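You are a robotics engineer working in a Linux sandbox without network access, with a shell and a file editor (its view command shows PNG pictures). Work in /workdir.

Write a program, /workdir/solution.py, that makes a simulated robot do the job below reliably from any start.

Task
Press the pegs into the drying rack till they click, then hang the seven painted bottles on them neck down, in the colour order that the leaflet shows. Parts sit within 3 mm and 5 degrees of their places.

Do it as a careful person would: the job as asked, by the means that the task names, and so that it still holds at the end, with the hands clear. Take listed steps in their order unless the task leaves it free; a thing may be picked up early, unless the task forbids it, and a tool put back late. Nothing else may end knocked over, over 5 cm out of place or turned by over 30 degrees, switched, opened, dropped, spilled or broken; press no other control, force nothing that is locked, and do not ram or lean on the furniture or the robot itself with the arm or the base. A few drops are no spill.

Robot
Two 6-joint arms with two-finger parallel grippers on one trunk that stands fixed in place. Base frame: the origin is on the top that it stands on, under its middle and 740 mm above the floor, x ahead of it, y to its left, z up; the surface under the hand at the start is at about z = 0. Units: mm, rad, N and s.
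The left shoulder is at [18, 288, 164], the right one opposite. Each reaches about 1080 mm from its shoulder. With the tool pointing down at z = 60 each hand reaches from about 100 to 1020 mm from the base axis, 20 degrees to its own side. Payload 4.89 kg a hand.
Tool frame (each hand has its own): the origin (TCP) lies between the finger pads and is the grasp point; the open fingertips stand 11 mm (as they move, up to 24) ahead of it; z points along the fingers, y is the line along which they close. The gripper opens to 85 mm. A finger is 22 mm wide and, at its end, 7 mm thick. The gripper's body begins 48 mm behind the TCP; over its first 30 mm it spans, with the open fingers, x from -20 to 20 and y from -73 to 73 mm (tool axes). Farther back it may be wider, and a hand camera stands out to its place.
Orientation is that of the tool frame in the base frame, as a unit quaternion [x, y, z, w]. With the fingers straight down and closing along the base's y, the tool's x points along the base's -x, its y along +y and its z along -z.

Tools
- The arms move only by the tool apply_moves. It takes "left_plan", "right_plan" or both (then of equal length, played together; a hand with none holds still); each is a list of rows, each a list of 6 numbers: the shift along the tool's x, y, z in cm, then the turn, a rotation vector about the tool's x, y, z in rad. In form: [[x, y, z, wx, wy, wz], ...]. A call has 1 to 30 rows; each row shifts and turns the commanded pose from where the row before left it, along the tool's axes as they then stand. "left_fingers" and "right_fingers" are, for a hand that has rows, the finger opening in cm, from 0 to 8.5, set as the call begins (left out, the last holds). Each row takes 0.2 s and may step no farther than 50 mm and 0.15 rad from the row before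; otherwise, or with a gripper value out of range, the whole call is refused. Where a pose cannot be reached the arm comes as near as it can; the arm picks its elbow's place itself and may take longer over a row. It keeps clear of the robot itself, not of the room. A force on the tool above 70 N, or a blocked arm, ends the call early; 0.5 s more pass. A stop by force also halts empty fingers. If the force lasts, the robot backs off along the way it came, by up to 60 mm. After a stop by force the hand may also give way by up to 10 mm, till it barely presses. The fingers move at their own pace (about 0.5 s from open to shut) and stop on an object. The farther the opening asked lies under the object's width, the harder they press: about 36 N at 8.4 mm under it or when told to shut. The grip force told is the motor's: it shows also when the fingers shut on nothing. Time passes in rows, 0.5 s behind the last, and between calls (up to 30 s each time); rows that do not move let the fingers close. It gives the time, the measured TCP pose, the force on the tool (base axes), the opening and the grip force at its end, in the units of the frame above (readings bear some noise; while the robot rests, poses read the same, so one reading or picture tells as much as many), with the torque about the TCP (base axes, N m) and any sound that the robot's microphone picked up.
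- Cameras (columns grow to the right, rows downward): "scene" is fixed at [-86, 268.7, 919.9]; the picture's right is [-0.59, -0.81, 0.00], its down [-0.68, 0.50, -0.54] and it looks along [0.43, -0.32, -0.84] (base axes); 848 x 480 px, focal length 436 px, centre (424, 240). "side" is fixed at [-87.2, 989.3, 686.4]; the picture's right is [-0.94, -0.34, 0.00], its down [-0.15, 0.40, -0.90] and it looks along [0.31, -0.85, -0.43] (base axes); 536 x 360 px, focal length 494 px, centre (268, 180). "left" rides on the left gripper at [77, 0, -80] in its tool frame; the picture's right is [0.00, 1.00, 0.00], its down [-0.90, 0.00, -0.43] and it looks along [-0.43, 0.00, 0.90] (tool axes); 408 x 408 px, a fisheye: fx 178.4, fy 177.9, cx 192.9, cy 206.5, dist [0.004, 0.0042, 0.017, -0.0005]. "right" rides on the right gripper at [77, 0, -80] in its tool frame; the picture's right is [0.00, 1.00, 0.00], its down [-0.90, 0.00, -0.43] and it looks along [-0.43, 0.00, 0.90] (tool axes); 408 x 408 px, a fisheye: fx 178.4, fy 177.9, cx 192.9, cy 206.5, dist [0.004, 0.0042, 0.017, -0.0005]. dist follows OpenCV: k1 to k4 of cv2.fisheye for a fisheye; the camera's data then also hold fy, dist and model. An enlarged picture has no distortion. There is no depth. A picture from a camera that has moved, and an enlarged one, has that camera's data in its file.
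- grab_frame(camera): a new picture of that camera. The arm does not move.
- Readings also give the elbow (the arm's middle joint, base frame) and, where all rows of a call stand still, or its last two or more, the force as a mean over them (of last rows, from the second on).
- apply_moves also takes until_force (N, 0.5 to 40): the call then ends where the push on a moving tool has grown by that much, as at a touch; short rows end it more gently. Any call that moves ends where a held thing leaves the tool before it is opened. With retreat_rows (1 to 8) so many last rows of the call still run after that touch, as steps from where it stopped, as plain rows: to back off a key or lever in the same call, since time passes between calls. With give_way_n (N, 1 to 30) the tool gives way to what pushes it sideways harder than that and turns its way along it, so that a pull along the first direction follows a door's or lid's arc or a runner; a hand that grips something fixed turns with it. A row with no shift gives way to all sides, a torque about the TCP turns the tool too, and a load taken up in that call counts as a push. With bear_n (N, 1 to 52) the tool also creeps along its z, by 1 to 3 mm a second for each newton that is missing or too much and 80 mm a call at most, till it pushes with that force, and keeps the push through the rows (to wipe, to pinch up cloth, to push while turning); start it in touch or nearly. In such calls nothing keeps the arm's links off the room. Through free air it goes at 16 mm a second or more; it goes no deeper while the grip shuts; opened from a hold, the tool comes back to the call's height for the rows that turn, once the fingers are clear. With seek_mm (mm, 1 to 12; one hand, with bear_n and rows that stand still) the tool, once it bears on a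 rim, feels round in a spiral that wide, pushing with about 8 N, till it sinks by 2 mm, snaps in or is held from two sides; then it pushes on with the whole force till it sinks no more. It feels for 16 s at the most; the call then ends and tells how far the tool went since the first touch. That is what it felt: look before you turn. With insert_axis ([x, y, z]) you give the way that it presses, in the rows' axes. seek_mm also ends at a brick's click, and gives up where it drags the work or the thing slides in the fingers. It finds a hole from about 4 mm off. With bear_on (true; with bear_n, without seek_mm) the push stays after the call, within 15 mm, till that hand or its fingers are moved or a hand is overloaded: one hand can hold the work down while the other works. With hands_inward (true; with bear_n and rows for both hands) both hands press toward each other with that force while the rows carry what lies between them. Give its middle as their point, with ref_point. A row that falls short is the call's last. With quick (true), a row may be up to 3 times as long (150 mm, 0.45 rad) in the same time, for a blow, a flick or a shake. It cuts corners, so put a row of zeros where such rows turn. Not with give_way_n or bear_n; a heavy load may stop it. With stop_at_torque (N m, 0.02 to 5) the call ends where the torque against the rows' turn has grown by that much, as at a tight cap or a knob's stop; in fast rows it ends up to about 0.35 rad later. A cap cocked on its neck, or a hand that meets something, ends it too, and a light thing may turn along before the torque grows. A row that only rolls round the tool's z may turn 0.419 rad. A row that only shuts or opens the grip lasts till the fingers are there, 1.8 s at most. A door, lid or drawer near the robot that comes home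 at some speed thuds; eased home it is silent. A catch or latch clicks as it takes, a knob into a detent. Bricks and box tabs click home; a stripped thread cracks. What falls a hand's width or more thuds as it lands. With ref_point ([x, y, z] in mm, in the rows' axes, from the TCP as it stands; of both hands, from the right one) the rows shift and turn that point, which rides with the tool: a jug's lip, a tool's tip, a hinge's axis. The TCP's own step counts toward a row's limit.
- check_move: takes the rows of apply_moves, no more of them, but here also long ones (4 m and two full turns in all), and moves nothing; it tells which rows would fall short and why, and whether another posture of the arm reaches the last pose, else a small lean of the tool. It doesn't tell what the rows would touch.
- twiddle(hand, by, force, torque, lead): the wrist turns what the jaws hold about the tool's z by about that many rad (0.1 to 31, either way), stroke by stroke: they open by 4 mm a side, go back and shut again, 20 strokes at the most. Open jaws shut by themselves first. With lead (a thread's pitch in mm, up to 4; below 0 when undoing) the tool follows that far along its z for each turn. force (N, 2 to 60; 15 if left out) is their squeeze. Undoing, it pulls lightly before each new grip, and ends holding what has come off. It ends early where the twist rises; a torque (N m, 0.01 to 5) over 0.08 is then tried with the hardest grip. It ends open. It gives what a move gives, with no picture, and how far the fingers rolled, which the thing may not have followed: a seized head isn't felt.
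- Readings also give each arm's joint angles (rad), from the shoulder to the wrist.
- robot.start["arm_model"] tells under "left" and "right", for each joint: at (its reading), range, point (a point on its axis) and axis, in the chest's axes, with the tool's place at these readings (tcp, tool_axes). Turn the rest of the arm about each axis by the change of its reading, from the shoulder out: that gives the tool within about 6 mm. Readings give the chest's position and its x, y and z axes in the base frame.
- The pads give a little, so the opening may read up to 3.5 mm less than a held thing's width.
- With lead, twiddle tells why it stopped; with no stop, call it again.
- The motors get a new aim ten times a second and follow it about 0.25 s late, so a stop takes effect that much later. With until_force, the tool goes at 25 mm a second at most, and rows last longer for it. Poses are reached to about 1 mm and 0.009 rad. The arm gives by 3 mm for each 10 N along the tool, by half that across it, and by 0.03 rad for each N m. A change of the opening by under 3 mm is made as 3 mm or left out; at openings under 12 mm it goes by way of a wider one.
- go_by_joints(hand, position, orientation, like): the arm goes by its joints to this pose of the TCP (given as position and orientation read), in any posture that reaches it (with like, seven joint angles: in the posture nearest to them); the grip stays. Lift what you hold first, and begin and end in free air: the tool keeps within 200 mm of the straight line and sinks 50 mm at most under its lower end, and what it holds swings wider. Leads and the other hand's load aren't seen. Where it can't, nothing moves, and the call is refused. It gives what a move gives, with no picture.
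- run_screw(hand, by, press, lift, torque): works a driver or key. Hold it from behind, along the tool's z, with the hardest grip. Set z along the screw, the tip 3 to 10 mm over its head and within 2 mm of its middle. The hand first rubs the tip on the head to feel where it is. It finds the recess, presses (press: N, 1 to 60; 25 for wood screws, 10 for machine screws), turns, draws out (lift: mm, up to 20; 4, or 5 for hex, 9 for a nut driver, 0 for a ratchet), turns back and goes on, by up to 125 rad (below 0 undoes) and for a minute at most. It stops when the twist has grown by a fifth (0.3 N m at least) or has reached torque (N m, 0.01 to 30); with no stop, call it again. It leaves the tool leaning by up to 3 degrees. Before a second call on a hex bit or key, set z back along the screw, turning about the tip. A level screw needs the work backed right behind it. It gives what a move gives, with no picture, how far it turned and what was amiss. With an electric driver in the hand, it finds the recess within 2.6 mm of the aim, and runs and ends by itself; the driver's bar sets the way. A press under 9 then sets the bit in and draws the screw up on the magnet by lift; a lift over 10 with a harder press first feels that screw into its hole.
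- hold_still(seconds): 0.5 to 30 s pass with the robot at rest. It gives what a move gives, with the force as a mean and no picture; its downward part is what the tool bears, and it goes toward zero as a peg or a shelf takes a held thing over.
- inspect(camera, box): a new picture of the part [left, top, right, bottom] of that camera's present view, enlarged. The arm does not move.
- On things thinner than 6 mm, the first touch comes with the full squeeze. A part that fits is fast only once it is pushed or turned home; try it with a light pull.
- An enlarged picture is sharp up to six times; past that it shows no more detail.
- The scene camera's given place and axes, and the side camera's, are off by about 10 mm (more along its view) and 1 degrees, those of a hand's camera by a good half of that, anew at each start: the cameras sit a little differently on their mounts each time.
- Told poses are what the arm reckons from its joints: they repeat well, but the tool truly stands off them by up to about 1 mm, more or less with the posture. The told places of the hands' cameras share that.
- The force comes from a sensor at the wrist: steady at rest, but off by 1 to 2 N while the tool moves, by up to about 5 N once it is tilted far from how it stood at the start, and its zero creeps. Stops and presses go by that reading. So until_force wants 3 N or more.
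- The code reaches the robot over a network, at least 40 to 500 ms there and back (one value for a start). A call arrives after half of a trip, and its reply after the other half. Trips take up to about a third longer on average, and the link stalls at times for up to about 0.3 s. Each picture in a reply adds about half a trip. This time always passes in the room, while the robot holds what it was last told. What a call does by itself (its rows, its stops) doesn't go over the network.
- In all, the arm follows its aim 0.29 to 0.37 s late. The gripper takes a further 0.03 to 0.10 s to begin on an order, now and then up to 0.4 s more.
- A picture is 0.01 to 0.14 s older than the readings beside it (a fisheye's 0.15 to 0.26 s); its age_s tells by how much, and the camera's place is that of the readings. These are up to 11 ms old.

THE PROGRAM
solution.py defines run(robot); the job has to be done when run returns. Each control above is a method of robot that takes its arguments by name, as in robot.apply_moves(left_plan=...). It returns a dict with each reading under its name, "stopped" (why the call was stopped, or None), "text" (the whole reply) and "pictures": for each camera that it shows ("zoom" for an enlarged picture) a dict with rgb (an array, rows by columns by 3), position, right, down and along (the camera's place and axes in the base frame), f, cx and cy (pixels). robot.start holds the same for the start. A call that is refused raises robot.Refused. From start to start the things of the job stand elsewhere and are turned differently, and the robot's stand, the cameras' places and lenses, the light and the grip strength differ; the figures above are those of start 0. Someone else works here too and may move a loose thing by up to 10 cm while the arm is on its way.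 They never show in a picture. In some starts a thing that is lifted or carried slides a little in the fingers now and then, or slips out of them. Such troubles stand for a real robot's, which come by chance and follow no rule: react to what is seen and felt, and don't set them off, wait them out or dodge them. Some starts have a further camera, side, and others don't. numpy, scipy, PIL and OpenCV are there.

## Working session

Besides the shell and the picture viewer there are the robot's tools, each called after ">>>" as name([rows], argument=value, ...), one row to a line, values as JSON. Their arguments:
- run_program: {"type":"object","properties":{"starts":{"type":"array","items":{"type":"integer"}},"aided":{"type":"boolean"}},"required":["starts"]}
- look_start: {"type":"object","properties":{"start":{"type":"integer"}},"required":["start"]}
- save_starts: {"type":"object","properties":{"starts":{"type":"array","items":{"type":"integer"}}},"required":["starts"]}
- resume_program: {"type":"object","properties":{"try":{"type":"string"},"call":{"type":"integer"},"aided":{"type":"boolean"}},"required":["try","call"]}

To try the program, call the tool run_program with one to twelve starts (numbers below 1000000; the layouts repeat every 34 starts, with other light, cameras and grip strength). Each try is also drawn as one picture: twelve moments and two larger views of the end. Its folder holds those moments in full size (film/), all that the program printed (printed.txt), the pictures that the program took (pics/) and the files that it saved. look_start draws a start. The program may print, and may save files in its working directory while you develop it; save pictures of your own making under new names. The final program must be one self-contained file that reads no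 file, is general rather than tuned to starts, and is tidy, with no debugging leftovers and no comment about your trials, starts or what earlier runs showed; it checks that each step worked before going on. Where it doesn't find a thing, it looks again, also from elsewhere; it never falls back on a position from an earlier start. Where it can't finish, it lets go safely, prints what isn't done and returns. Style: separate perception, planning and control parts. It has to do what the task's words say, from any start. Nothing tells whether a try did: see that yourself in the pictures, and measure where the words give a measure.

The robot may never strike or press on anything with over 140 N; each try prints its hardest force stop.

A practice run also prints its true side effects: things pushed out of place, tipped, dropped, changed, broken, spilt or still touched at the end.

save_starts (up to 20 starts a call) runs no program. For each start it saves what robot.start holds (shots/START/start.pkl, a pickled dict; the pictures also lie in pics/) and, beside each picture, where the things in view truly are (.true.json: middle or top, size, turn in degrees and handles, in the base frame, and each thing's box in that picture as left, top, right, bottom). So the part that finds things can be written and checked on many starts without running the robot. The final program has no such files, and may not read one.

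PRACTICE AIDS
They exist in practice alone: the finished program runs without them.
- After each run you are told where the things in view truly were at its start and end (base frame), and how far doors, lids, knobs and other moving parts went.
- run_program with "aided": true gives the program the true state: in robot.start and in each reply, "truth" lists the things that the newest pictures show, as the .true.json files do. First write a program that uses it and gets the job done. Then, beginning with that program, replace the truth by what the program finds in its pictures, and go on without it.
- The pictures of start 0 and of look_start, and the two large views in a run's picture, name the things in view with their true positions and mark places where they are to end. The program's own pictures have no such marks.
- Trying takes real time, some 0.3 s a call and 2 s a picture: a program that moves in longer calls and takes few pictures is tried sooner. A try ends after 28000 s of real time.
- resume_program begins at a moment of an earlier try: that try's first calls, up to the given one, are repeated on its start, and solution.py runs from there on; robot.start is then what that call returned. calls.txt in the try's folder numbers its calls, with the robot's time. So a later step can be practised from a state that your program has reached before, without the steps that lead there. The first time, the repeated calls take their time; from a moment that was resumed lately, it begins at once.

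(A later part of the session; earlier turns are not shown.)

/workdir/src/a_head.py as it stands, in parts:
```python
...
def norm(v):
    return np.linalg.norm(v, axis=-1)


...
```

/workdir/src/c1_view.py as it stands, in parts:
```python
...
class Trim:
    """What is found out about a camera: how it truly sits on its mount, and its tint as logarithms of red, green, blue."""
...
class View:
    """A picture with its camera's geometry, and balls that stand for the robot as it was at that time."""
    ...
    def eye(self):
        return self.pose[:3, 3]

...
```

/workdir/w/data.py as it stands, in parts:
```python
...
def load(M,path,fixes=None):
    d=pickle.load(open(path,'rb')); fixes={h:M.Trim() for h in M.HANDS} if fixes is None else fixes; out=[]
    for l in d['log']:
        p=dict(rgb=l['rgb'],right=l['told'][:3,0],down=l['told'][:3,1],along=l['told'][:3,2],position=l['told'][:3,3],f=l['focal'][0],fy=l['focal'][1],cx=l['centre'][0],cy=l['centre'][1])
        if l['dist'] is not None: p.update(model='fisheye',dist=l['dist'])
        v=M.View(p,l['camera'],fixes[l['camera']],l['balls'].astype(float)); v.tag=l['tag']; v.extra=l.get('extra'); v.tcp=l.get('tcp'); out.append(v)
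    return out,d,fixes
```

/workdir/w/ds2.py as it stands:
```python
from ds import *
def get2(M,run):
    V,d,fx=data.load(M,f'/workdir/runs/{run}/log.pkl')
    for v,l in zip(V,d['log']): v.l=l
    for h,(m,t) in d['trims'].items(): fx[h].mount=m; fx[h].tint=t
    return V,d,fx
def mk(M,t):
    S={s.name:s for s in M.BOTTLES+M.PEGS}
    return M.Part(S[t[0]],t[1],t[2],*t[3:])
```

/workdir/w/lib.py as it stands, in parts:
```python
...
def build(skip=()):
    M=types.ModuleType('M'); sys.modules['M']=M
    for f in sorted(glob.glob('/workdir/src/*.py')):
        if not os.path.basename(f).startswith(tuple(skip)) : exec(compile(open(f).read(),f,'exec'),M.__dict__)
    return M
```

```bash
cd /workdir; cat src/c4_find.py
```

```text
# ======================================================================================
# Perception: finding the parts and reading the leaflet
# ======================================================================================

TABLE_X, TABLE_Y = (-80.0, 700.0), (-980.0, 780.0)


def level_grid(step, height):
    return np.stack(np.meshgrid(np.arange(*TABLE_X, step), np.arange(*TABLE_Y, step), [height], indexing="ij"), -1)[:, :, 0]


def sweep(views, places, outline, reach):
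    """For each place, the mean clarity of the edges within so many mm of an outline that is set there.
    outline(places, eye) gives points and tangents, as arrays of places by points."""
    total, weight = np.zeros((2,) + places.shape[:-1])
    for view in views:
        shown = view.shows(places)
        if shown.any():
            points, tangents = outline(places[shown], view.eye)
            pixels = view.project(points)
            ahead, scale = view.project(points + tangents) - pixels, np.median(view.scale(places[shown]))
            counts = view.holds(pixels) * np.clip(4 * norm(ahead) / scale - 0.6, 0, 1)
            total[shown] += (counts * view.edges.at(pixels, ahead[..., ::-1] * [1, -1], reach * scale)).mean(-1)
            weight[shown] += counts.mean(-1)
    return total / (weight + 0.3)


def peg_sides(axis, heights):
    """The outline, for a sweep, of a peg's two sides at these distances along its axis."""

    def outline(places, eye):
        points = places[:, None] + np.multiply.outer(heights, axis)
        aside = LONG_PEG.radius * unit(np.cross(axis, eye - points))
        return np.concatenate([points - aside, points + aside], 1), axis

    return outline


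def best_apart(places, worth, least, spacing, count):
    """The indices of the best places that are worth at least so much and lie that far apart."""
    left, chosen = np.flatnonzero(worth >= least), []
    while len(left) and len(chosen) < count:
        chosen.append(left[np.argmax(worth[left])])
        left = left[norm(places[left] - places[chosen[-1]]) > spacing]
    return chosen


def views_of(views, points, count=5):
    """The views that show most of these points, one from each standpoint."""
    chosen = []
    shares = [view.shows(points).mean() - norm(view.project(points.mean(0)) / view.size - 0.5) / 100 for view in views]
    for index in np.argsort(shares)[::-1]:
        if shares[index] > 0.3 and all(norm(views[index].eye - view.eye) > 5 for view in chosen):
            chosen.append(views[index])
    return chosen[:count]


def colour_at(views, points, screens=NO_BALLS):
    """The name of the paint at these points, or "" if too few of them can be seen."""
    tones = [view.tones(sample(view.rgb, view.project(points[view.shows(points, screens)]))) for view in views]
    red, green, blue = np.concatenate(tones + [np.zeros((0, 3))]).T
    if len(red) < len(points) / 3:
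        return ""
    pink, azure = np.mean((red + blue - 2 * green > 0.17) & (red > green + 0.08)), np.mean((blue > red + 0.1) & (green > red + 0.08))
    if max(pink, azure) > 0.25:
        return "pink" if pink > azure else "blue"
    return "white" if np.median(green) > np.log(100) else "black"


def paint_of(views, bottle, others):
    """A bottle's colour, taken mostly from its shoulder, where it has no label."""
    ring_points = [ring(bottle.point(height), bottle.axis, 0.6 * bottle.shape.radius_at(height), 8)[0]
                   for height in bottle.shape.length * np.array([0.12, 0.3, 0.5, 0.58, 0.64, 0.7, 0.76])]
    return colour_at(views, np.concatenate(ring_points), part_balls([other for other in others if other is not bottle]))


def level_frame(part):
    """An upright frame at a part's middle; its x runs along a part that lies."""
    return pose_of(part.middle, part.axis if part.lying else X, Z)


def refit(views, part, shift, others=(), rise=0.7, lean=0.004, tries=1500):
    """Fit a resting part that may be off by about so much sideways, in height and, if it stands, in lean."""
    turns = [0, rise / 100, shift / 45] if part.lying else [lean, lean, 0]
    floor = HOLDER_TOP if part.shape in PEGS and not part.lying else -np.inf
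    return fit_part(views_of(views, part.point(np.linspace(0.3, 1, 5) * part.shape.length)), part, level_frame(part),
                    [shift, shift, rise, *turns], others, lambda points: points[:, 2] > floor, tries)


def fit_load(views, part, tool):
    """Fit a held part as it is thought to lie in the fingers or, where that is clearly better, as slid along its axis,
    or as shifted and swung between the pads."""
    pads, best = place(tool, 6 * Z), None
    frame = pose_of(pads, np.cross(tool[:3, 1], part.axis), part.axis)

    def exposed(points):
        return norm(points - pads) > (21 if part.shape in PEGS else 0)

    for shift, slide, swing, gain in ((1.0, 0.8, 0.008, 0), (1.0, 14, 0.008, 0.03), (4, 4, 0.06, 0.08), (8, 8, 0.35, 0.1)):
        seen, fit = fit_part(views, part, frame, [shift, 0.6, slide, 0.005, swing, 0.005], (), exposed, int(400 * shift + 100 * slide + 400))
        if best is None or fit.clarity > best[1].clarity + gain:
            best = seen, fit
        if best[1].clarity > 0.8:
            break
    return best


def overlap(one, two):
    return part_distance(one.point(np.linspace(0.15, 0.85, 8) * one.shape.length), two).min() < 0.5 * one.shape.radius


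def clearest(fitted, known, least):
    """Of these (part, fit) pairs, the parts that are clearly seen and lie neither in a clearer one nor in a known one."""
    kept = []
    for part, fit in sorted(fitted, key=lambda pair: -pair[1].clarity):
        if fit.clarity > least and fit.seen > 0.7 and not any(overlap(part, other) for other in [*known, *kept]):
            kept.append(part)
    return kept


def wooden(views, points):
    """Whether each point has the colour of wood in most of the views that show it."""
    votes = np.zeros(points.shape[:-1])
    for view in views:
        shown = view.shows(points)
        red, _, blue = view.tones(sample(view.rgb, view.project(points[shown]))).T
        votes[shown] += np.where(red - blue > 0.2, 1, -1)
    return votes > 0


def peg_clarity(views, feet, heights, reach=1.5):
    """How clear the sides of upright pegs with these feet are, at these heights above the feet."""
    return sweep(views, feet + heights.mean() * Z, peg_sides(Z, heights - heights.mean()), reach)


def find_holder(views, room):
    """The floors of the holder's row of slots, found by the pegs in them and the holes of the empty ones, or None."""
    step, heights = 2.0, np.arange(43, 133, 12)
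    grid = level_grid(step, HOLDER_FLOOR)
    likely, worth = (room.distance(grid + 88 * Z) > 12) & wooden(views, grid + 88 * Z), np.zeros(grid.shape[:2], np.float32)
    worth[likely] = peg_clarity(views, grid[likely], heights, 1.2)
    for view in views:
        for x, y, _ in np.rint((view.on_level(hole_spots(view), HOLDER_TOP) - grid[0, 0]) / step).astype(int).tolist():
            cv2.circle(worth, (y, x), 1, 0.55, -1)
    places, slots = grid.reshape(-1, 3), np.arange(len(HOLES)) * HOLDER_PITCH
    peaks = places[best_apart(places, worth.ravel(), 0.2, 14, 25)]
    ways = heading(np.arange(0, np.pi, 0.008))[:, None, None]
    rows = (peaks[:, None, None, None] + (slots - slots[:, None])[..., None] * ways).reshape(-1, len(slots), 3)
    cells = (rows - grid[0, 0])[..., [1, 0]] / step
    # Unlike a row of pegs, a long straight edge shows between the slots too.
    worths = sample(worth, cells).mean(1) - sample(worth, (cells[:, 1:] + cells[:, :-1]) / 2).mean(1) / 2
    if worths.max(initial=0) < 0.38:
        return None
    row = rows[np.argmax(worths)]
    moves = pose_from_vector(np.random.default_rng(0).normal(size=(400, 6)) * [1.2, 1.2, 0, 0, 0, 0.008])
    rows = np.array([row.mean(0) + place(move, row - row.mean(0)) for move in moves])
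    return rows[np.argsort(peg_clarity(views, rows, heights, 0.5).mean(1))[-15:]].mean(0)


def standing_pegs(views, feet):
    """The pegs that are seen to stand on these feet, the clearest first."""
    lower, upper = peg_clarity(views, feet, np.arange(43, 133, 12)), peg_clarity(views, feet, np.arange(142, 163, 2))
    return [Part(LONG_PEG if upper[i] > 0.48 else SHORT_PEG, feet[i], Z) for i in np.argsort(-lower) if lower[i] > 0.42]


def end_contrast(views, peg):
    """How much the tone changes across the fainter one of a peg's two ends."""
    changes = []
    for end in (peg, peg.reversed()):
        points = end.point(np.array([8.0, -8.0]))
        tones = [view.tones(sample(view.rgb, view.project(points))) for view in views if view.shows(points).all()]
        changes.append(np.median([norm(inside - outside) for inside, outside in tones] or [0]))
    return min(changes)


def stray_pegs(views, shapes, rack, room):
    """Pegs of these shapes that lie or stand about on the table, the board or the rack, the clearest first."""
    floors, fitted = level_grid(4, BOARD_TOP / 2).reshape(-1, 3), []
    floors[box_distance(floors, rack, RACK_SIZE / 2 + [0, 0, 50]) < 0, 2] = RACK_SIZE[2]
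    for rise, axes, spread in ((LONG_PEG.radius, heading(np.arange(18) * np.pi / 18), [25, 2, 6, 0, 0.06, 0.08]),
                               (70.0, Z[None], [2, 2, 20, 0.01, 0.01, 0])):
        places = floors + rise * Z
        places = places[(room.distance(places) > 2) & wooden(views, places)]
        worth = np.array([sweep(views, places, peg_sides(axis, np.arange(-40, 41, 20)), 2) for axis in axes])
        for i, shape in itertools.product(best_apart(places, worth.max(0), 0.4, 45, 14), shapes):
            axis = axes[worth[:, i].argmax()]
            peg = Part(shape, places[i] - shape.length / 2 * axis, axis)
            near = views_of(views, peg.point(np.linspace(0, shape.length, 5)))
            peg = fit_part(near, peg, level_frame(peg), spread, room.parts, tries=2500)[0]
            fitted.append(refit(views, peg, 2, room.parts, rise=3, tries=500))

    def plausible(peg, fit):
        # The grain and the edges of wooden things look like the sides of a peg that lies on them, but have no ends.
        on_wood = peg.lying and peg.middle[2] < RACK_SIZE[2]
        return wooden(views, peg.middle[None])[0] and (end_contrast(views, peg) > 0.22 if on_wood else fit.clarity > 0.68)

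    return clearest([pair for pair in fitted if plausible(*pair)], room.parts, 0.55)


def thickness(views, points, pegs=()):
    """How many mm each point lies within painted things, in the view in which that is least."""
    least = np.full(points.shape[:-1], np.inf)
    for view in views:
        shown = view.shows(points)
        if shown.any():
            depth = sample(view.paint_depth(pegs), view.project(points[shown])) / view.scale(points[shown])
            least[shown] = np.minimum(least[shown], depth)
    return np.where(np.isfinite(least), least, 0)


def is_gone(views, bottle, others=()):
    """Whether these views show bare table where the bottle's body should be."""
    points = bottle.point(np.array([0.25, 0.35, 0.45]) * bottle.shape.length)
    screens = part_balls([other for other in others if other is not bottle]) + [0, 0, 0, 4]
    views = [view for view in views if view.shows(points, screens).all()]
    return bool(views) and thickness(views, points).max() < 0


def bottle_guesses(views, room):
    """Bottles, standing and lying, that would fill the painted things in these views."""
    step, level, pegs = 4.0, BOARD_TOP / 2, [part for part in room.parts if part.shape in PEGS]
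    grids, guesses = np.array([level_grid(step, 26.0), level_grid(step, 52.0)]), []
    planes = np.minimum(thickness(views, grids, pegs), replace(room, floor=-100).distance(grids[0]) + 5).astype(np.float32)
    ridges = (planes > 8) & (planes < 33) & (planes > ndimage.maximum_filter(planes, (1, 5, 5)) - 4)
    for shape in BOTTLES if ridges[0].any() else ():
        heights = np.linspace(-0.08, 1.08, 12) * shape.length
        wanted = -part_distance(np.multiply.outer(heights, Z), Part(shape, 0 * Z, Z))

        def worth(found):
            return -np.nanmean(np.clip(wanted - found, 0, 15) + 0.4 * np.clip(found - wanted, 0, 14), -1)

        feet = grids[0, ridges.any(0)] * [1, 1, 0] + level * Z
        worths = worth(np.where(heights > 15, thickness(views, feet[:, None] + heights[:, None] * Z, pegs), np.nan))
        guesses += [Part(shape, feet[i], Z) for i in best_apart(feet, worths, -6, 30, 40)]
        axes = np.repeat(heading(np.arange(36) * np.pi / 18), ridges[0].sum(), 0)
        feet = np.tile(grids[0, ridges[0]] * [1, 1, 0], (36, 1)) + (level + shape.radius) * Z - 0.3 * shape.length * axes
        points = feet[:, None] + heights[:, None] * axes[:, None]
        worths = worth(sample(planes[0], (points - grids[0, 0, 0])[..., [1, 0]] / step))
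        guesses += [Part(shape, feet[i], axes[i]) for i in best_apart(np.c_[points[:, 0], points[:, -1]], worths, -3.5, 60, 20)]
    return guesses


def standing_bottles(views, room):
    """Roughly where bottles stand. Each is fitted in one view at a time, so the cameras need not be trimmed yet."""
    return [guess for guess in bottle_guesses(views, room) if not guess.lying and any(
        refit([view], guess, 5, rise=4, tries=400)[1].clarity > 0.55 for view in views_of(views, guess.middle[None]))]


def settle(views, part, others):
    """Fit a part anew as resting right on the table or on the board, unless it clearly rests on something else."""
    axis = unit(part.axis * [1, 1, 0]) if part.lying else Z
    sight = part.middle - np.mean([view.eye for view in views_of(views, part.middle[None]) or views], 0)
    feet = [part.foot + (level + part.shape.radius * part.lying - part.foot[2]) / sight[2] * sight for level in (0.0, BOARD_TOP)]
    fitted = [refit(views, replace(part, foot=foot, axis=axis), 2, others, rise=0.3, tries=300) for foot in feet]
    best, free = max(fitted, key=lambda pair: pair[1].clarity), refit(views, part, 2, others, rise=4, tries=600)
    return free if free[1].clarity > best[1].clarity + 0.1 else best


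def find_bottles(views, room):
    """The loose bottles, with their colours, that lie or stand where the room is free; the clearest first."""
    fitted = [refit(views, guess, 5, room.parts, rise=4, tries=600) for guess in bottle_guesses(views, room)]
    likely = clearest(fitted, room.parts, 0.4)
    fitted = [settle(views, part, room.parts + [other for other in likely if other is not part]) for part in likely]
    found = clearest(fitted, room.parts, 0.6)
    return [replace(part, colour=paint_of(views, part, room.parts + found)) for part in found]


def rack_outline(pose, scale=1.0, radii=()):
    """Points and tangents of the edges of the rack's top, drawn to a scale, and of circles with these radii on its places."""
    pieces = [ring(hole, Z, radius, 12) for hole, radius in zip(HOLES, radii)]
    for side, (way, out) in itertools.product((-1, 1), ((X, Y), (Y, X))):
        length = dot(RACK_SIZE, way) / 2 - 15
        points = side * RACK_SIZE / 2 * out + np.arange(-length, length + 1, 22.5 if radii else 5)[:, None] * way
        pieces.append((points, np.tile(way, (len(points), 1))))
    points, tangents = map(np.concatenate, zip(*pieces))
    return place(pose, scale * points), tangents @ pose[:3, :3].T


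def rack_move(views, rack, contents):
    """The move by which the rack, with these parts in it, is seen to have slid, or None if it is not seen."""
    move = np.eye(4)
    for shift, screens in ((50, []), (2, contents)):
        fit = fit_outline(views, lambda step, eye: rack_outline(step @ move @ rack), move @ rack, [shift, shift, 0.3, 0, 0, shift / 200],
                          part_balls([part.moved(move) for part in screens]), tries=600 + 100 * shift)
        move = fit.move @ move
    return move if fit.clarity > 0.7 and fit.seen > 0.6 else None


def plan_outline(plan):
    """The leaflet's plan of the rack: its frame, and a disc for each bottle."""
    return rack_outline(plan, PLAN_SCALE, [shape.radius for shape in BOTTLE_FOR])


def find_plan(views, screens=NO_BALLS):
    """The pose of the leaflet's plan of the rack, with its axes as those of the rack that it shows, or None."""
    up = np.sin(LEAFLET_LEAN) * X + np.cos(LEAFLET_LEAN) * Z
    places = level_grid(4, PLAN_UP * up[2]).reshape(-1, 3)
    places = places[places[:, 0] > 350]
    points, tangents = plan_outline(pose_of(0 * Z, up, np.cross(up, Y)))
    worth = sweep(views, places, lambda places, eye: (places[:, None] + points[::2], tangents[::2]), 2.5)
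    found = []
    for spot in places[best_apart(places, worth, 0.3, 20, 3)]:
        plan = pose_of(spot, up, np.cross(up, Y))
        fit = fit_outline(views_of(views, place(plan, PLAN_SCALE * HOLES)), lambda move, eye: plan_outline(move @ plan),
                          pose_of(spot, X, Z), [4, 4, 1, 0, 0.005, 0.06], screens)
        found.append((fit.clarity, fit.move @ plan))
    clarity, plan = max(found, key=lambda pair: pair[0], default=(0, None))
    return plan if clarity > 0.55 else None


def read_plan(views, plan, screens):
    """The colour of each disc of the plan; "" where it is not seen from the front."""
    views = [view for view in views if dot(unit(view.eye - plan[:3, 3]), plan[:3, 2]) > 0.4]
    return [colour_at(views, place(plan, PLAN_SCALE * np.concatenate([ring(hole, Z, radius, 8)[0] for radius in (4, 11)])), screens)
            for hole in HOLES]
```

```bash
cd /workdir; ls runs/022_start2072/pics | wc -l; ls runs/022_start2072/pics | grep png | tr '\n' ' ' | cut -c1-3000; grep -c "" runs/022_start2072/calls.txt; cat w/force.py | head -60; cat src/c1_view.py
```

```text
596
000_left.png 000_right.png 000_scene.png 000_side.png 003_zoom.png 004_zoom.png 005_zoom.png 006_zoom.png 010_zoom.png 011_zoom.png 012_zoom.png 014_zoom.png 017_zoom.png 018_zoom.png 020_zoom.png 021_zoom.png 024_zoom.png 025_zoom.png 027_zoom.png 028_zoom.png 031_zoom.png 033_zoom.png 034_zoom.png 035_zoom.png 039_zoom.png 040_zoom.png 041_zoom.png 042_zoom.png 046_zoom.png 050_zoom.png 054_zoom.png 058_zoom.png 062_zoom.png 068_zoom.png 072_zoom.png 079_zoom.png 083_zoom.png 090_zoom.png 098_left.png 099_zoom.png 110_zoom.png 111_zoom.png 128_left.png 129_zoom.png 138_zoom.png 139_zoom.png 156_left.png 157_zoom.png 166_zoom.png 167_zoom.png 183_left.png 184_zoom.png 193_zoom.png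 194_zoom.png 210_left.png 211_zoom.png 221_zoom.png 222_zoom.png 237_left.png 238_zoom.png 248_zoom.png 252_zoom.png 255_zoom.png 258_zoom.png 259_zoom.png 260_zoom.png 261_zoom.png 265_zoom.png 267_zoom.png 268_zoom.png 269_zoom.png 272_zoom.png 273_zoom.png 274_zoom.png 275_zoom.png 278_zoom.png 279_zoom.png 280_zoom.png 281_zoom.png 284_zoom.png 285_zoom.png 286_zoom.png 287_zoom.png 291_zoom.png 292_zoom.png 293_zoom.png 294_zoom.png 297_zoom.png 301_zoom.png 302_zoom.png 303_zoom.png 304_zoom.png 307_zoom.png 308_zoom.png 309_zoom.png 310_zoom.png 313_zoom.png 314_zoom.png 315_zoom.png 316_zoom.png 319_zoom.png 320_zoom.png 321_zoom.png 322_zoom.png 326_zoom.png 327_zoom.png 328_zoom.png 329_zoom.png 334_zoom.png 335_zoom.png 336_zoom.png 337_zoom.png 341_zoom.png 342_zoom.png 343_zoom.png 344_zoom.png 347_zoom.png 348_zoom.png 349_zoom.png 350_zoom.png 353_zoom.png 354_zoom.png 355_zoom.png 356_zoom.png 359_zoom.png 360_zoom.png 361_zoom.png 362_zoom.png 365_zoom.png 366_zoom.png 368_zoom.png 369_zoom.png 372_zoom.png 373_zoom.png 374_zoom.png 375_zoom.png 381_left.png 382_zoom.png 390_zoom.png 391_zoom.png 408_left.png 409_zoom.png 416_zoom.png 419_zoom.png 422_zoom.png 425_zoom.png 426_zoom.png 427_zoom.png 428_zoom.png 431_zoom.png 432_zoom.png 433_zoom.png 434_zoom.png 437_zoom.png 438_zoom.png 439_zoom.png 440_zoom.png 444_zoom.png 445_zoom.png 446_zoom.png 447_zoom.png 450_zoom.png 451_zoom.png 452_zoom.png 453_zoom.png 456_zoom.png 457_zoom.png 458_zoom.png 459_zoom.png 463_zoom.png 466_zoom.png 469_zoom.png 472_zoom.png 473_zoom.png 474_zoom.png 475_zoom.png 478_zoom.png 479_zoom.png 480_zoom.png 481_zoom.png 484_zoom.png 485_zoom.png 486_zoom.png 487_zoom.png 490_zoom.png 491_zoom.png 492_zoom.png 493_zoom.png 497_zoom.png 498_zoom.png 499_zoom.png 500_zoom.png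 503_zoom.png 504_zoom.png 505_zoom.png 506_zoom.png 510_zoom.png 514_zoom.png 515_zoom.png 516_zoom.png 517_zoom.png 520_zoom.png 521_zoom.png 522_zoom.png 523_zoom.png 526_zoom.png 527_zoom.png 528_zoom.png 529_zoom.png 532_zoom.png 533_zoom.png 534_zoom.png 535_zoom.png 538_zoom.png 539_zoom.png 540_zoom.png 541_zoom.png 544_zoom.png 545_zoom.png 546_zoom.png 547_zoom.png 551_zoom.png 552_zoom.png 553_zoom.png 554_zoom.png 557_zoom.png 558_zoom.png 559_zoom.png 560_zoom.png 563_zoom.png 564_zoom
620


_sg = side_grips
side_grips = lambda s: [replace(g, cost=g.cost - 5000 * (g.height == 16 and g.load.axis[0] < 0)) for g in _sg(s)]
_mg = mounting_grips
mounting_grips = lambda s: [replace(g, cost=g.cost - 700 * (s is MINI and -0.6 < g.load.axis[0] < -0.4)) for g in _mg(s)]
_pp, _did = Handler.plant_peg, []
def plant_peg(self, hand, index):
    k = len(self.bench.pegs)
    if k in (1, 5) and k not in _did:
        _did.append(k); rig = self.rig
        start = rig.aim[hand][:3, 3].copy()
        self.carry_to(hand, self.bench.seated_peg(index), MOUNTING_PLAYS)
        back = (start - rig.aim[hand][:3, 3]) * [1, 1, 0] * (0.6 if k == 1 else 0.3)
        rig.slide(hand, shifted(rig.aim[hand], back) @ pose_from_vector([0, 0, 0, 0, 0.06 * (k == 1) + 0.01, 0]))
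        rig.set_gap(hand, 25); rig.set_gap(hand, 0); self.mover.check()
    return _pp(self, hand, index)
Handler.plant_peg = plant_peg
_ph = Scout.post_helper
def post_helper(s, h):
    r = _ph(s, h); o = other_hand(h); line = unit(s.rig.held(h).end - (s.rig.pose(o) @ s.rig.mount(o))[:3, 3])
    print('0 helper', r, 'across %.2f' % abs(line @ s.rig.pose(h)[:3, 1])); return r
Scout.post_helper = post_helper


# ======================================================================================
# Perception: pictures and their geometry
# ======================================================================================

NO_BALLS = np.zeros((0, 4))


@dataclass
class Trim:
    """What is found out about a camera: how it truly sits on its mount, and its tint as logarithms of red, green, blue."""

    mount: np.ndarray = field(default_factory=lambda: np.eye(4))
    tint: np.ndarray = field(default_factory=lambda: np.zeros(3))


class View:
    """A picture with its camera's geometry, and balls that stand for the robot as it was at that time."""

    def __init__(self, picture, camera, trim, balls):
        self.camera, self.trim, self.balls = camera, trim, balls
        self.rgb = np.asarray(picture["rgb"])
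        self.told = np.eye(4)
        self.told[:3] = np.array([picture[key] for key in ("right", "down", "along", "position")]).T
        self.told[:3, :3] = Rotation.from_matrix(self.told[:3, :3]).as_matrix()
        self.focal = np.array([picture["f"], picture.get("fy", picture["f"])], float)
        self.centre = np.array([picture["cx"], picture["cy"]], float)
        self.dist = np.array(picture["dist"], float) if picture.get("model") == "fisheye" else None
        self.size = np.array(self.rgb.shape[1::-1])

    @property
    def pose(self):
        return self.told @ self.trim.mount

    @property
    def eye(self):
        return self.pose[:3, 3]

    @cached_property
    def edges(self):
        return Edges(self.rgb)

    def paint_depth(self, pegs=()):
        """How many pixels each pixel lies within what is neither wood nor the green mat; below 0 outside. What these
        pegs hide may be paint too."""
        red, green, blue = np.moveaxis(self.tones(cv2.blur(self.rgb, (3, 3))), -1, 0)
        brownest, pinkness = np.interp(green, np.log([60, 85]), [-0.4, -0.28]), red + blue - 2 * green
        paint = ((blue - red > brownest) & (pinkness > -0.28) | (pinkness > 0.28)).astype(np.uint8)
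        for step, width in ((cv2.MORPH_OPEN, 3), (cv2.MORPH_CLOSE, 7)):
            paint = cv2.morphologyEx(paint, step, cv2.getStructuringElement(cv2.MORPH_ELLIPSE, (width, width)))
        for peg in pegs:
            ends = np.clip(self.project([peg.foot, peg.end]), -5000, 5000).astype(int).tolist()
            cv2.line(paint, *ends, 1, int(2 * peg.shape.radius * self.scale(peg.middle)) + 3)
        gaps = ndimage.label(1 - paint)[0]
        paint[np.bincount(gaps.ravel())[gaps] < 600] = 1
        return np.clip(cv2.distanceTransform(paint, cv2.DIST_L2, 5) - cv2.distanceTransform(1 - paint, cv2.DIST_L2, 5), -500, 500)

    def tones(self, rgb):
        return np.log(rgb + 10.0) - self.trim.tint

    def bent(self, angle):
        return angle * np.polyval(np.r_[self.dist[::-1], 1], angle ** 2)

    def project(self, points, pose=None):
        pose = self.pose if pose is None else pose
        local = (np.asarray(points) - pose[:3, 3]) @ pose[:3, :3]
        if self.dist is None:
            return self.centre + self.focal * local[..., :2] / np.maximum(local[..., 2:], 1e-3)
        aside = np.maximum(norm(local[..., :2]), 1e-9)
        return self.centre + self.focal * local[..., :2] * (self.bent(np.arctan2(aside, local[..., 2])) / aside)[..., None]

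    def rays(self, pixels):
        flat = (np.asarray(pixels, float) - self.centre) / self.focal
        if self.dist is not None:
            aside, angles = np.maximum(norm(flat), 1e-9), np.linspace(0, 1.5, 300)
            flat = flat * (np.tan(np.interp(aside, self.bent(angles), angles)) / aside)[..., None]
        return unit(np.concatenate([flat, np.ones_like(flat[..., :1])], -1)) @ self.pose[:3, :3].T

    def on_level(self, pixels, height):
        """Where the rays through these pixels meet the level plane at that height."""
        rays = self.rays(pixels)
        return self.eye + rays * ((height - self.eye[2]) / np.minimum(rays[..., 2:], -1e-3))

    def scale(self, point):
        """Pixels per mm at that point."""
        return self.focal[0] / norm(np.asarray(point) - self.eye)

    def holds(self, pixels, border=2):
        inside = ((pixels >= border) & (pixels <= self.size - 1 - border)).all(-1)
        return inside if self.dist is None else inside & (norm(pixels - self.centre) < 0.49 * self.size[0])

    def shows(self, points, screens=NO_BALLS):
        """Whether each point is in the picture, with neither the robot nor one of these balls in front of it."""
        shown = np.array(self.holds(self.project(points)))
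        shown[shown] = ~hidden(self.eye, np.asarray(points)[shown], np.r_[self.balls, screens])
        return shown


def sample(image, pixels):
    """The image's values at an array of pixel positions."""
    flat = np.asarray(pixels, np.float32).reshape(-1, 2)
    padded = np.zeros(((len(flat) // 1024 + 1) * 1024, 2), np.float32)
    padded[:len(flat)] = np.clip(flat, -1, 1e4)
    values = cv2.remap(image, padded.reshape(-1, 1024, 2), None, cv2.INTER_LINEAR, borderMode=cv2.BORDER_REPLICATE)
    return values.reshape((-1,) + image.shape[2:])[:len(flat)].reshape(np.shape(pixels)[:-1] + image.shape[2:])


def hidden(eye, points, balls):
    """Whether one of the balls (x, y, z, radius) lies on the line from the eye to each point."""
    lines, offsets = np.asarray(points) - eye, balls[:, :3] - eye
    keep = norm(offsets) > balls[:, 3] + 12
    offsets, radius = offsets[keep], balls[keep, 3]
    along = unit(lines) @ offsets.T
    return ((along > 0) & (along < norm(lines)[..., None]) & (dot(offsets, offsets) - along ** 2 < radius ** 2)).any(-1)
```

```bash
cd /workdir/runs/022_start2072/pics; python -c "
import cv2,numpy as np
ims=[cv2.imread(f) for f in ['408_left.png','409_zoom.png','416_zoom.png','419_zoom.png']]
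ims=[cv2.resize(i,(int(i.shape[1]*500/i.shape[0]),500)) for i in ims]
cv2.imwrite('/workdir/w/o.png',np.hstack(ims))"; cat 409_zoom.json; grep -n "^40[0-9] \|^41[0-6] " ../calls.txt
```

```text
{"position": [308.9, -196.5, 189.1], "right": [0.0103, -0.9999, -0.0057], "down": [-0.9017, -0.0118, 0.4322], "along": [-0.4323, 0.0007, -0.9017], "f": 404.8, "cx": 206.2, "cy": 344.3, "age_s": 0.234}400:400 742.0 s apply_moves
401:401 742.5 s inspect
402:402 743.1 s inspect
403:403 743.8 s inspect
404:404 744.4 s inspect
405:405 745.1 s check_move
406:406 748.4 s apply_moves
407:407 748.8 s inspect
408:408 749.4 s inspect
409:409 750.1 s inspect
410:410 750.7 s inspect
411:411 777.8 s check_move
412:412 780.6 s apply_moves
413:413 781.1 s inspect
414:414 781.7 s check_move
415:415 786.4 s apply_moves
416:416 786.8 s inspect
```

View /workdir/w/o.png

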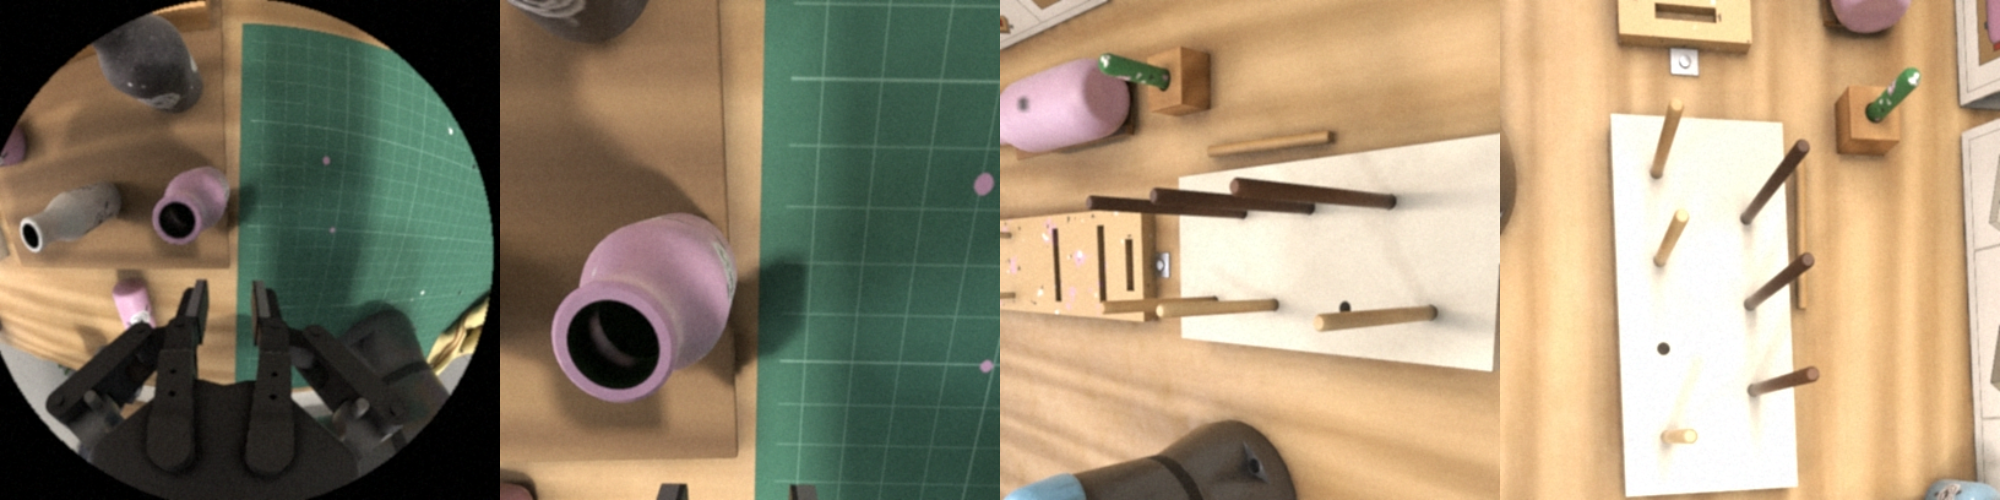

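```bash
cd /workdir/w; cat > pics.py <<'EOF'
from ds2 import *
import json,glob
def load_pics(M,run):
    """views of an unaided run; the camera is told by nearness to the last one of each hand"""
    out=[]; fx={h:M.Trim() for h in M.HANDS}
    for f in sorted(glob.glob(f'/workdir/runs/{run}/pics/*_zoom.png')):
        p=json.load(open(f[:-3]+'json')); p['rgb']=cv2.imread(f)[...,::-1].copy()
        v=M.View(p,'left',fx['left'],M.NO_BALLS); v.n=int(os.path.basename(f)[:3]); out.append(v)
    return out,fx
EOF
cat > q52.py <<'EOF'
from pics import *
M=build(); V,fx=load_pics(M,'022_start2072')
last=None
for v in V:
    if last is None or np.linalg.norm(v.eye-last)>3: print(); print(v.eye.round(),end=' ')
    print(v.n,end=' '); last=v.eye
EOF
python q52.py; cat ../src/c2_rack.py
```

```text
[329. 130. 460.] 3 4 5 6 
[332. 267. 524.] 10 11 12 14 
[ 410. -211.  447.] 17 18 20 21 
[ 411. -319.  446.] 24 25 27 28 
[ 330. -401.  475.] 31 33 34 35 
[327.   4. 522.] 39 40 41 42 
[279. 160. 386.] 46 
[432. 311. 387.] 50 
[455. 134. 327.] 54 
[103. 135. 328.] 58 
[277.  62. 326.] 62 68 
[388. 207. 387.] 72 
[134. 166. 273.] 79 
[128. 313. 388.] 83 
[193. 402. 323.] 90 
[ 432. -141.  314.] 99 
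[369. 330. 299.] 110 111 
[449. -16. 313.] 129 
[354. 248. 299.] 138 139 
[ 437. -182.  309.] 157 
[335. 169. 298.] 166 167 
[446.  25. 280.] 184 
[243. 133. 268.] 193 194 
[457. -15. 294.] 211 
[192. 406. 285.] 221 222 
[396.  28. 282.] 238 
[338. 378. 415.] 248 
[211. 245. 415.] 252 
[396. 198. 381.] 255 
[341. 170. 508.] 258 259 260 261 
[248. 396. 507.] 265 267 268 269 
[248.  -5. 530.] 272 273 274 275 
[ 247. -141.  513.] 278 279 280 281 
[ 246. -396.  513.] 284 285 286 287 
[253. 128. 509.] 291 292 293 294 
[377. 367. 427.] 297 
[468. 112. 507.] 301 302 303 304 
[375. 288. 524.] 307 308 309 310 
[ 376. -243.  530.] 313 314 315 316 
[ 376. -378.  513.] 319 320 321 322 
[ 376. -409.  386.] 326 327 328 329 
[ 380. -107.  508.] 334 335 336 337 
[326. 129. 444.] 341 342 343 344 
[326. 267. 507.] 347 348 349 350 
[ 331. -256.  514.] 353 354 355 356 
[ 334. -264.  512.] 359 360 361 362 
[ 331. -401.  462.] 365 366 368 369 
[ 329. -127.  525.] 372 373 374 375 
[ 528. -170.  281.] 382 
[297. 402. 269.] 390 391 
[ 309. -196.  189.] 409 
[272. -31. 444.] 416 
[169. 210. 565.] 419 
[ 72. 105. 386.] 422 
[155. 165. 507.] 425 426 427 428 
[245. 278. 459.] 431 432 433 434 
[ 256. -128.  512.] 437 438 439 440 
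[ 254. -265.  450.] 444 445 446 447 
[ 250. -393.  512.] 450 451 452 453 
[246. 126. 508.] 456 457 458 459 
[269. 193. 490.] 463 
[111. 145. 330.] 466 
[277.  82. 333.] 469 
[381.  22. 524.] 472 473 474 475 
[380. 163. 509.] 478 479 480 481 
[ 288. -327.  514.] 484 485 486 487 
[ 286. -412.  512.] 490 491 492 493 
[ 383. -406.  384.] 497 498 499 500 
[ 381. -109.  507.] 503 504 505 506 
[545. 380. 310.] 510 
[408. 204. 431.] 514 515 516 517 
[407. 317. 431.] 520 521 522 523 
[ 336. -127.  449.] 526 527 528 529 
[ 333. -284.  433.] 532 533 534 535 
[ 331. -402.  462.] 538 539 540 541 
[334.  -3. 508.] 544 545 546 547 
[248. 254. 522.] 551 552 553 554 
[247. 396. 507.] 557 558 559 560 
[ 256. -129.  513.] 563 564 565 566 
[ 254. -264.  449.] 569 570 571 572 
[ 252. -395.  511.] 575 576 577 578 
[253. 127. 508.] 581 582 583 584 
[298. 416. 427.] 589 
[204. 376. 416.] 592 
[366. 314. 416.] 595 
[158. 191. 383.] 599 
[380.  22. 445.] 602 603 604 605 
[381. 163. 510.] 608 609 611 612 
[ 288. -327.  514.] 615 616 617 618 
[ 286. -413.  511.] 621 622 623 624 
[ 384. -406.  384.] 627 628 629 630 
[ 382. -109.  508.] 633 634 635 636 
[ 95. 172. 435.] 639 
[241.  40. 509.] 643 644 645 646 
[236. 304. 507.] 649 650 651 652 
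[ 335. -127.  450.] 655 656 657 658 
[ 333. -284.  434.] 661 662 663 664 
[ 331. -402.  462.] 667 668 669 670 
[334.  -1. 508.] 673 674 675 676 

# ======================================================================================
# Perception: the rack's holes, and the hand cameras' mounts
# ======================================================================================

def hole_spots(view):
    """Pixel middles of the dark round spots that would have a hole's size on the rack's top."""
    grey = cv2.GaussianBlur(view.rgb.astype(np.float32).mean(2), (0, 0), 0.7)
    width = int(np.clip(4.5 * HOLE_RADIUS * view.scale(view.on_level(view.centre, RACK_SIZE[2])), 7, 90)) | 1
    ground = cv2.morphologyEx(grey, cv2.MORPH_CLOSE, np.ones((width, width)))
    labels, _ = ndimage.label(ndimage.binary_fill_holes(grey < 0.68 * ground))
    spots = []
    for label, box in enumerate(ndimage.find_objects(labels), 1):
        pixels = np.argwhere(labels[box] == label)[:, ::-1] + [box[1].start, box[0].start]
        if len(pixels) > 10 and view.holds(pixels).all():
            points = view.on_level(pixels, RACK_SIZE[2])[:, :2]
            low, high = 2 * np.sqrt(np.abs(np.linalg.eigvalsh(np.cov(points.T)))) / HOLE_RADIUS
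            if low > 0.7 and high < min(1.35, 1.35 * low):
                spots.append(view.project(np.r_[points.mean(0), RACK_SIZE[2]]))
    return np.reshape(spots, (-1, 2))


def match_pattern(points, pattern, scales, tolerance):
    """Lay a pattern on as many of the points as can be; all are complex numbers. Returns how many of its points are
    met, its origin and its turn."""
    best = (0, 0.0, 0j, 0.0)
    one, two = np.nonzero(~np.eye(len(points), dtype=bool))
    for a, b in itertools.combinations(pattern, 2):
        factor = (points[two] - points[one]) / (b - a)
        keep = (np.abs(factor) > scales[0]) & (np.abs(factor) < scales[1])
        factor, origin = factor[keep], (points[one] - factor * a)[keep]
        if keep.any():
            misses = np.abs((origin[:, None] + factor[:, None] * pattern)[..., None] - points).min(-1)
            count, spread = (misses < tolerance).sum(1), np.minimum(misses, tolerance).sum(1)
            k = np.lexsort((spread, -count))[0]
            best = max(best, (count[k], -spread[k], origin[k], np.angle(factor[k])), key=lambda match: match[:2])
    return best[0], best[2], best[3]


def find_rack(views):
    """The rough pose of the empty rack's top, or None."""
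    points = np.concatenate([view.on_level(hole_spots(view), RACK_SIZE[2]) for view in views])
    count, origin, turn = match_pattern(points[:, :2] @ [1, 1j], HOLES[:, :2] @ [1, 1j], (0.93, 1.07), 5.0)
    return pose_of([origin.real, origin.imag, RACK_SIZE[2]], heading(turn), Z) if count == len(HOLES) else None


def match_holes(view, spots, rack, tolerance):
    """The holes that have a spot within so many mm of them: their numbers, and the spots."""
    misses = norm(place(rack, HOLES)[:, None] - view.on_level(spots, rack[2, 3]))
    found = np.flatnonzero((misses < tolerance).any(1))
    return found, spots[misses[found].argmin(1)] if len(found) else spots[:0]


def calibrate(views, rack, trims):
    """Fit the rack's pose and the cameras' mounts to the holes in these views; the arm may stand a little off its
    told place in each. The trims are set. Returns the rack's pose and, by camera, how many views agree with it."""
    spots, start = [hole_spots(view) for view in views], rack
    spread = np.r_[50, 50, 0.7, 0.3, np.tile([5, 5, 10, 0.008, 0.008, 0.008], 2), np.full(3 * len(views), 0.7)]

    def unpack(vector):
        trims["left"].mount, trims["right"].mount = pose_from_vector(vector[4:16].reshape(2, 6))
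        return start @ pose_from_vector(np.r_[vector[:3], 0, 0, vector[3]])

    def misses(vector):
        holes = place(unpack(vector), HOLES)
        return [(view.project(holes[found] + off) - pixels) / view.scale(holes[found])[:, None]
                for view, (found, pixels), off in zip(views, matches, vector[16:].reshape(-1, 3))]

    vector = np.zeros(len(spread))
    for tolerance in (22, 6, 4):
        matches = [match_holes(view, seen, unpack(vector), tolerance) for view, seen in zip(views, spots)]
        vector = optimize.least_squares(lambda v: np.r_[np.concatenate(misses(v)).ravel() / 0.2, v / spread], vector,
                                        loss="soft_l1", f_scale=2.0, x_scale=spread).x
    agreeing = [view.camera for view, miss, off in zip(views, misses(vector), vector[16:].reshape(-1, 3))
                if (norm(miss) < 1).sum() >= 4 and norm(off) < 3.5]
    return unpack(vector), {hand: agreeing.count(hand) for hand in HANDS}


def rack_tint(views, rack):
    """A camera's tint, from how the rack's cream top looks in its views."""
    points = place(rack, np.array(list(itertools.product((-55, 0, 55), range(-125, 126, 10), [0]))))
    rgb = np.concatenate([sample(view.rgb, view.project(points[view.shows(points)])) for view in views])
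    tones = np.log(rgb + 10.0) - np.log(RACK_COLOUR + 10.0)
    unclipped = tones[rgb.max(1) < 250]
    cast = np.median(unclipped - unclipped.mean(1, keepdims=True), 0) if len(unclipped) > 20 else np.zeros(3)
    return cast + np.median(tones.mean(1))
```

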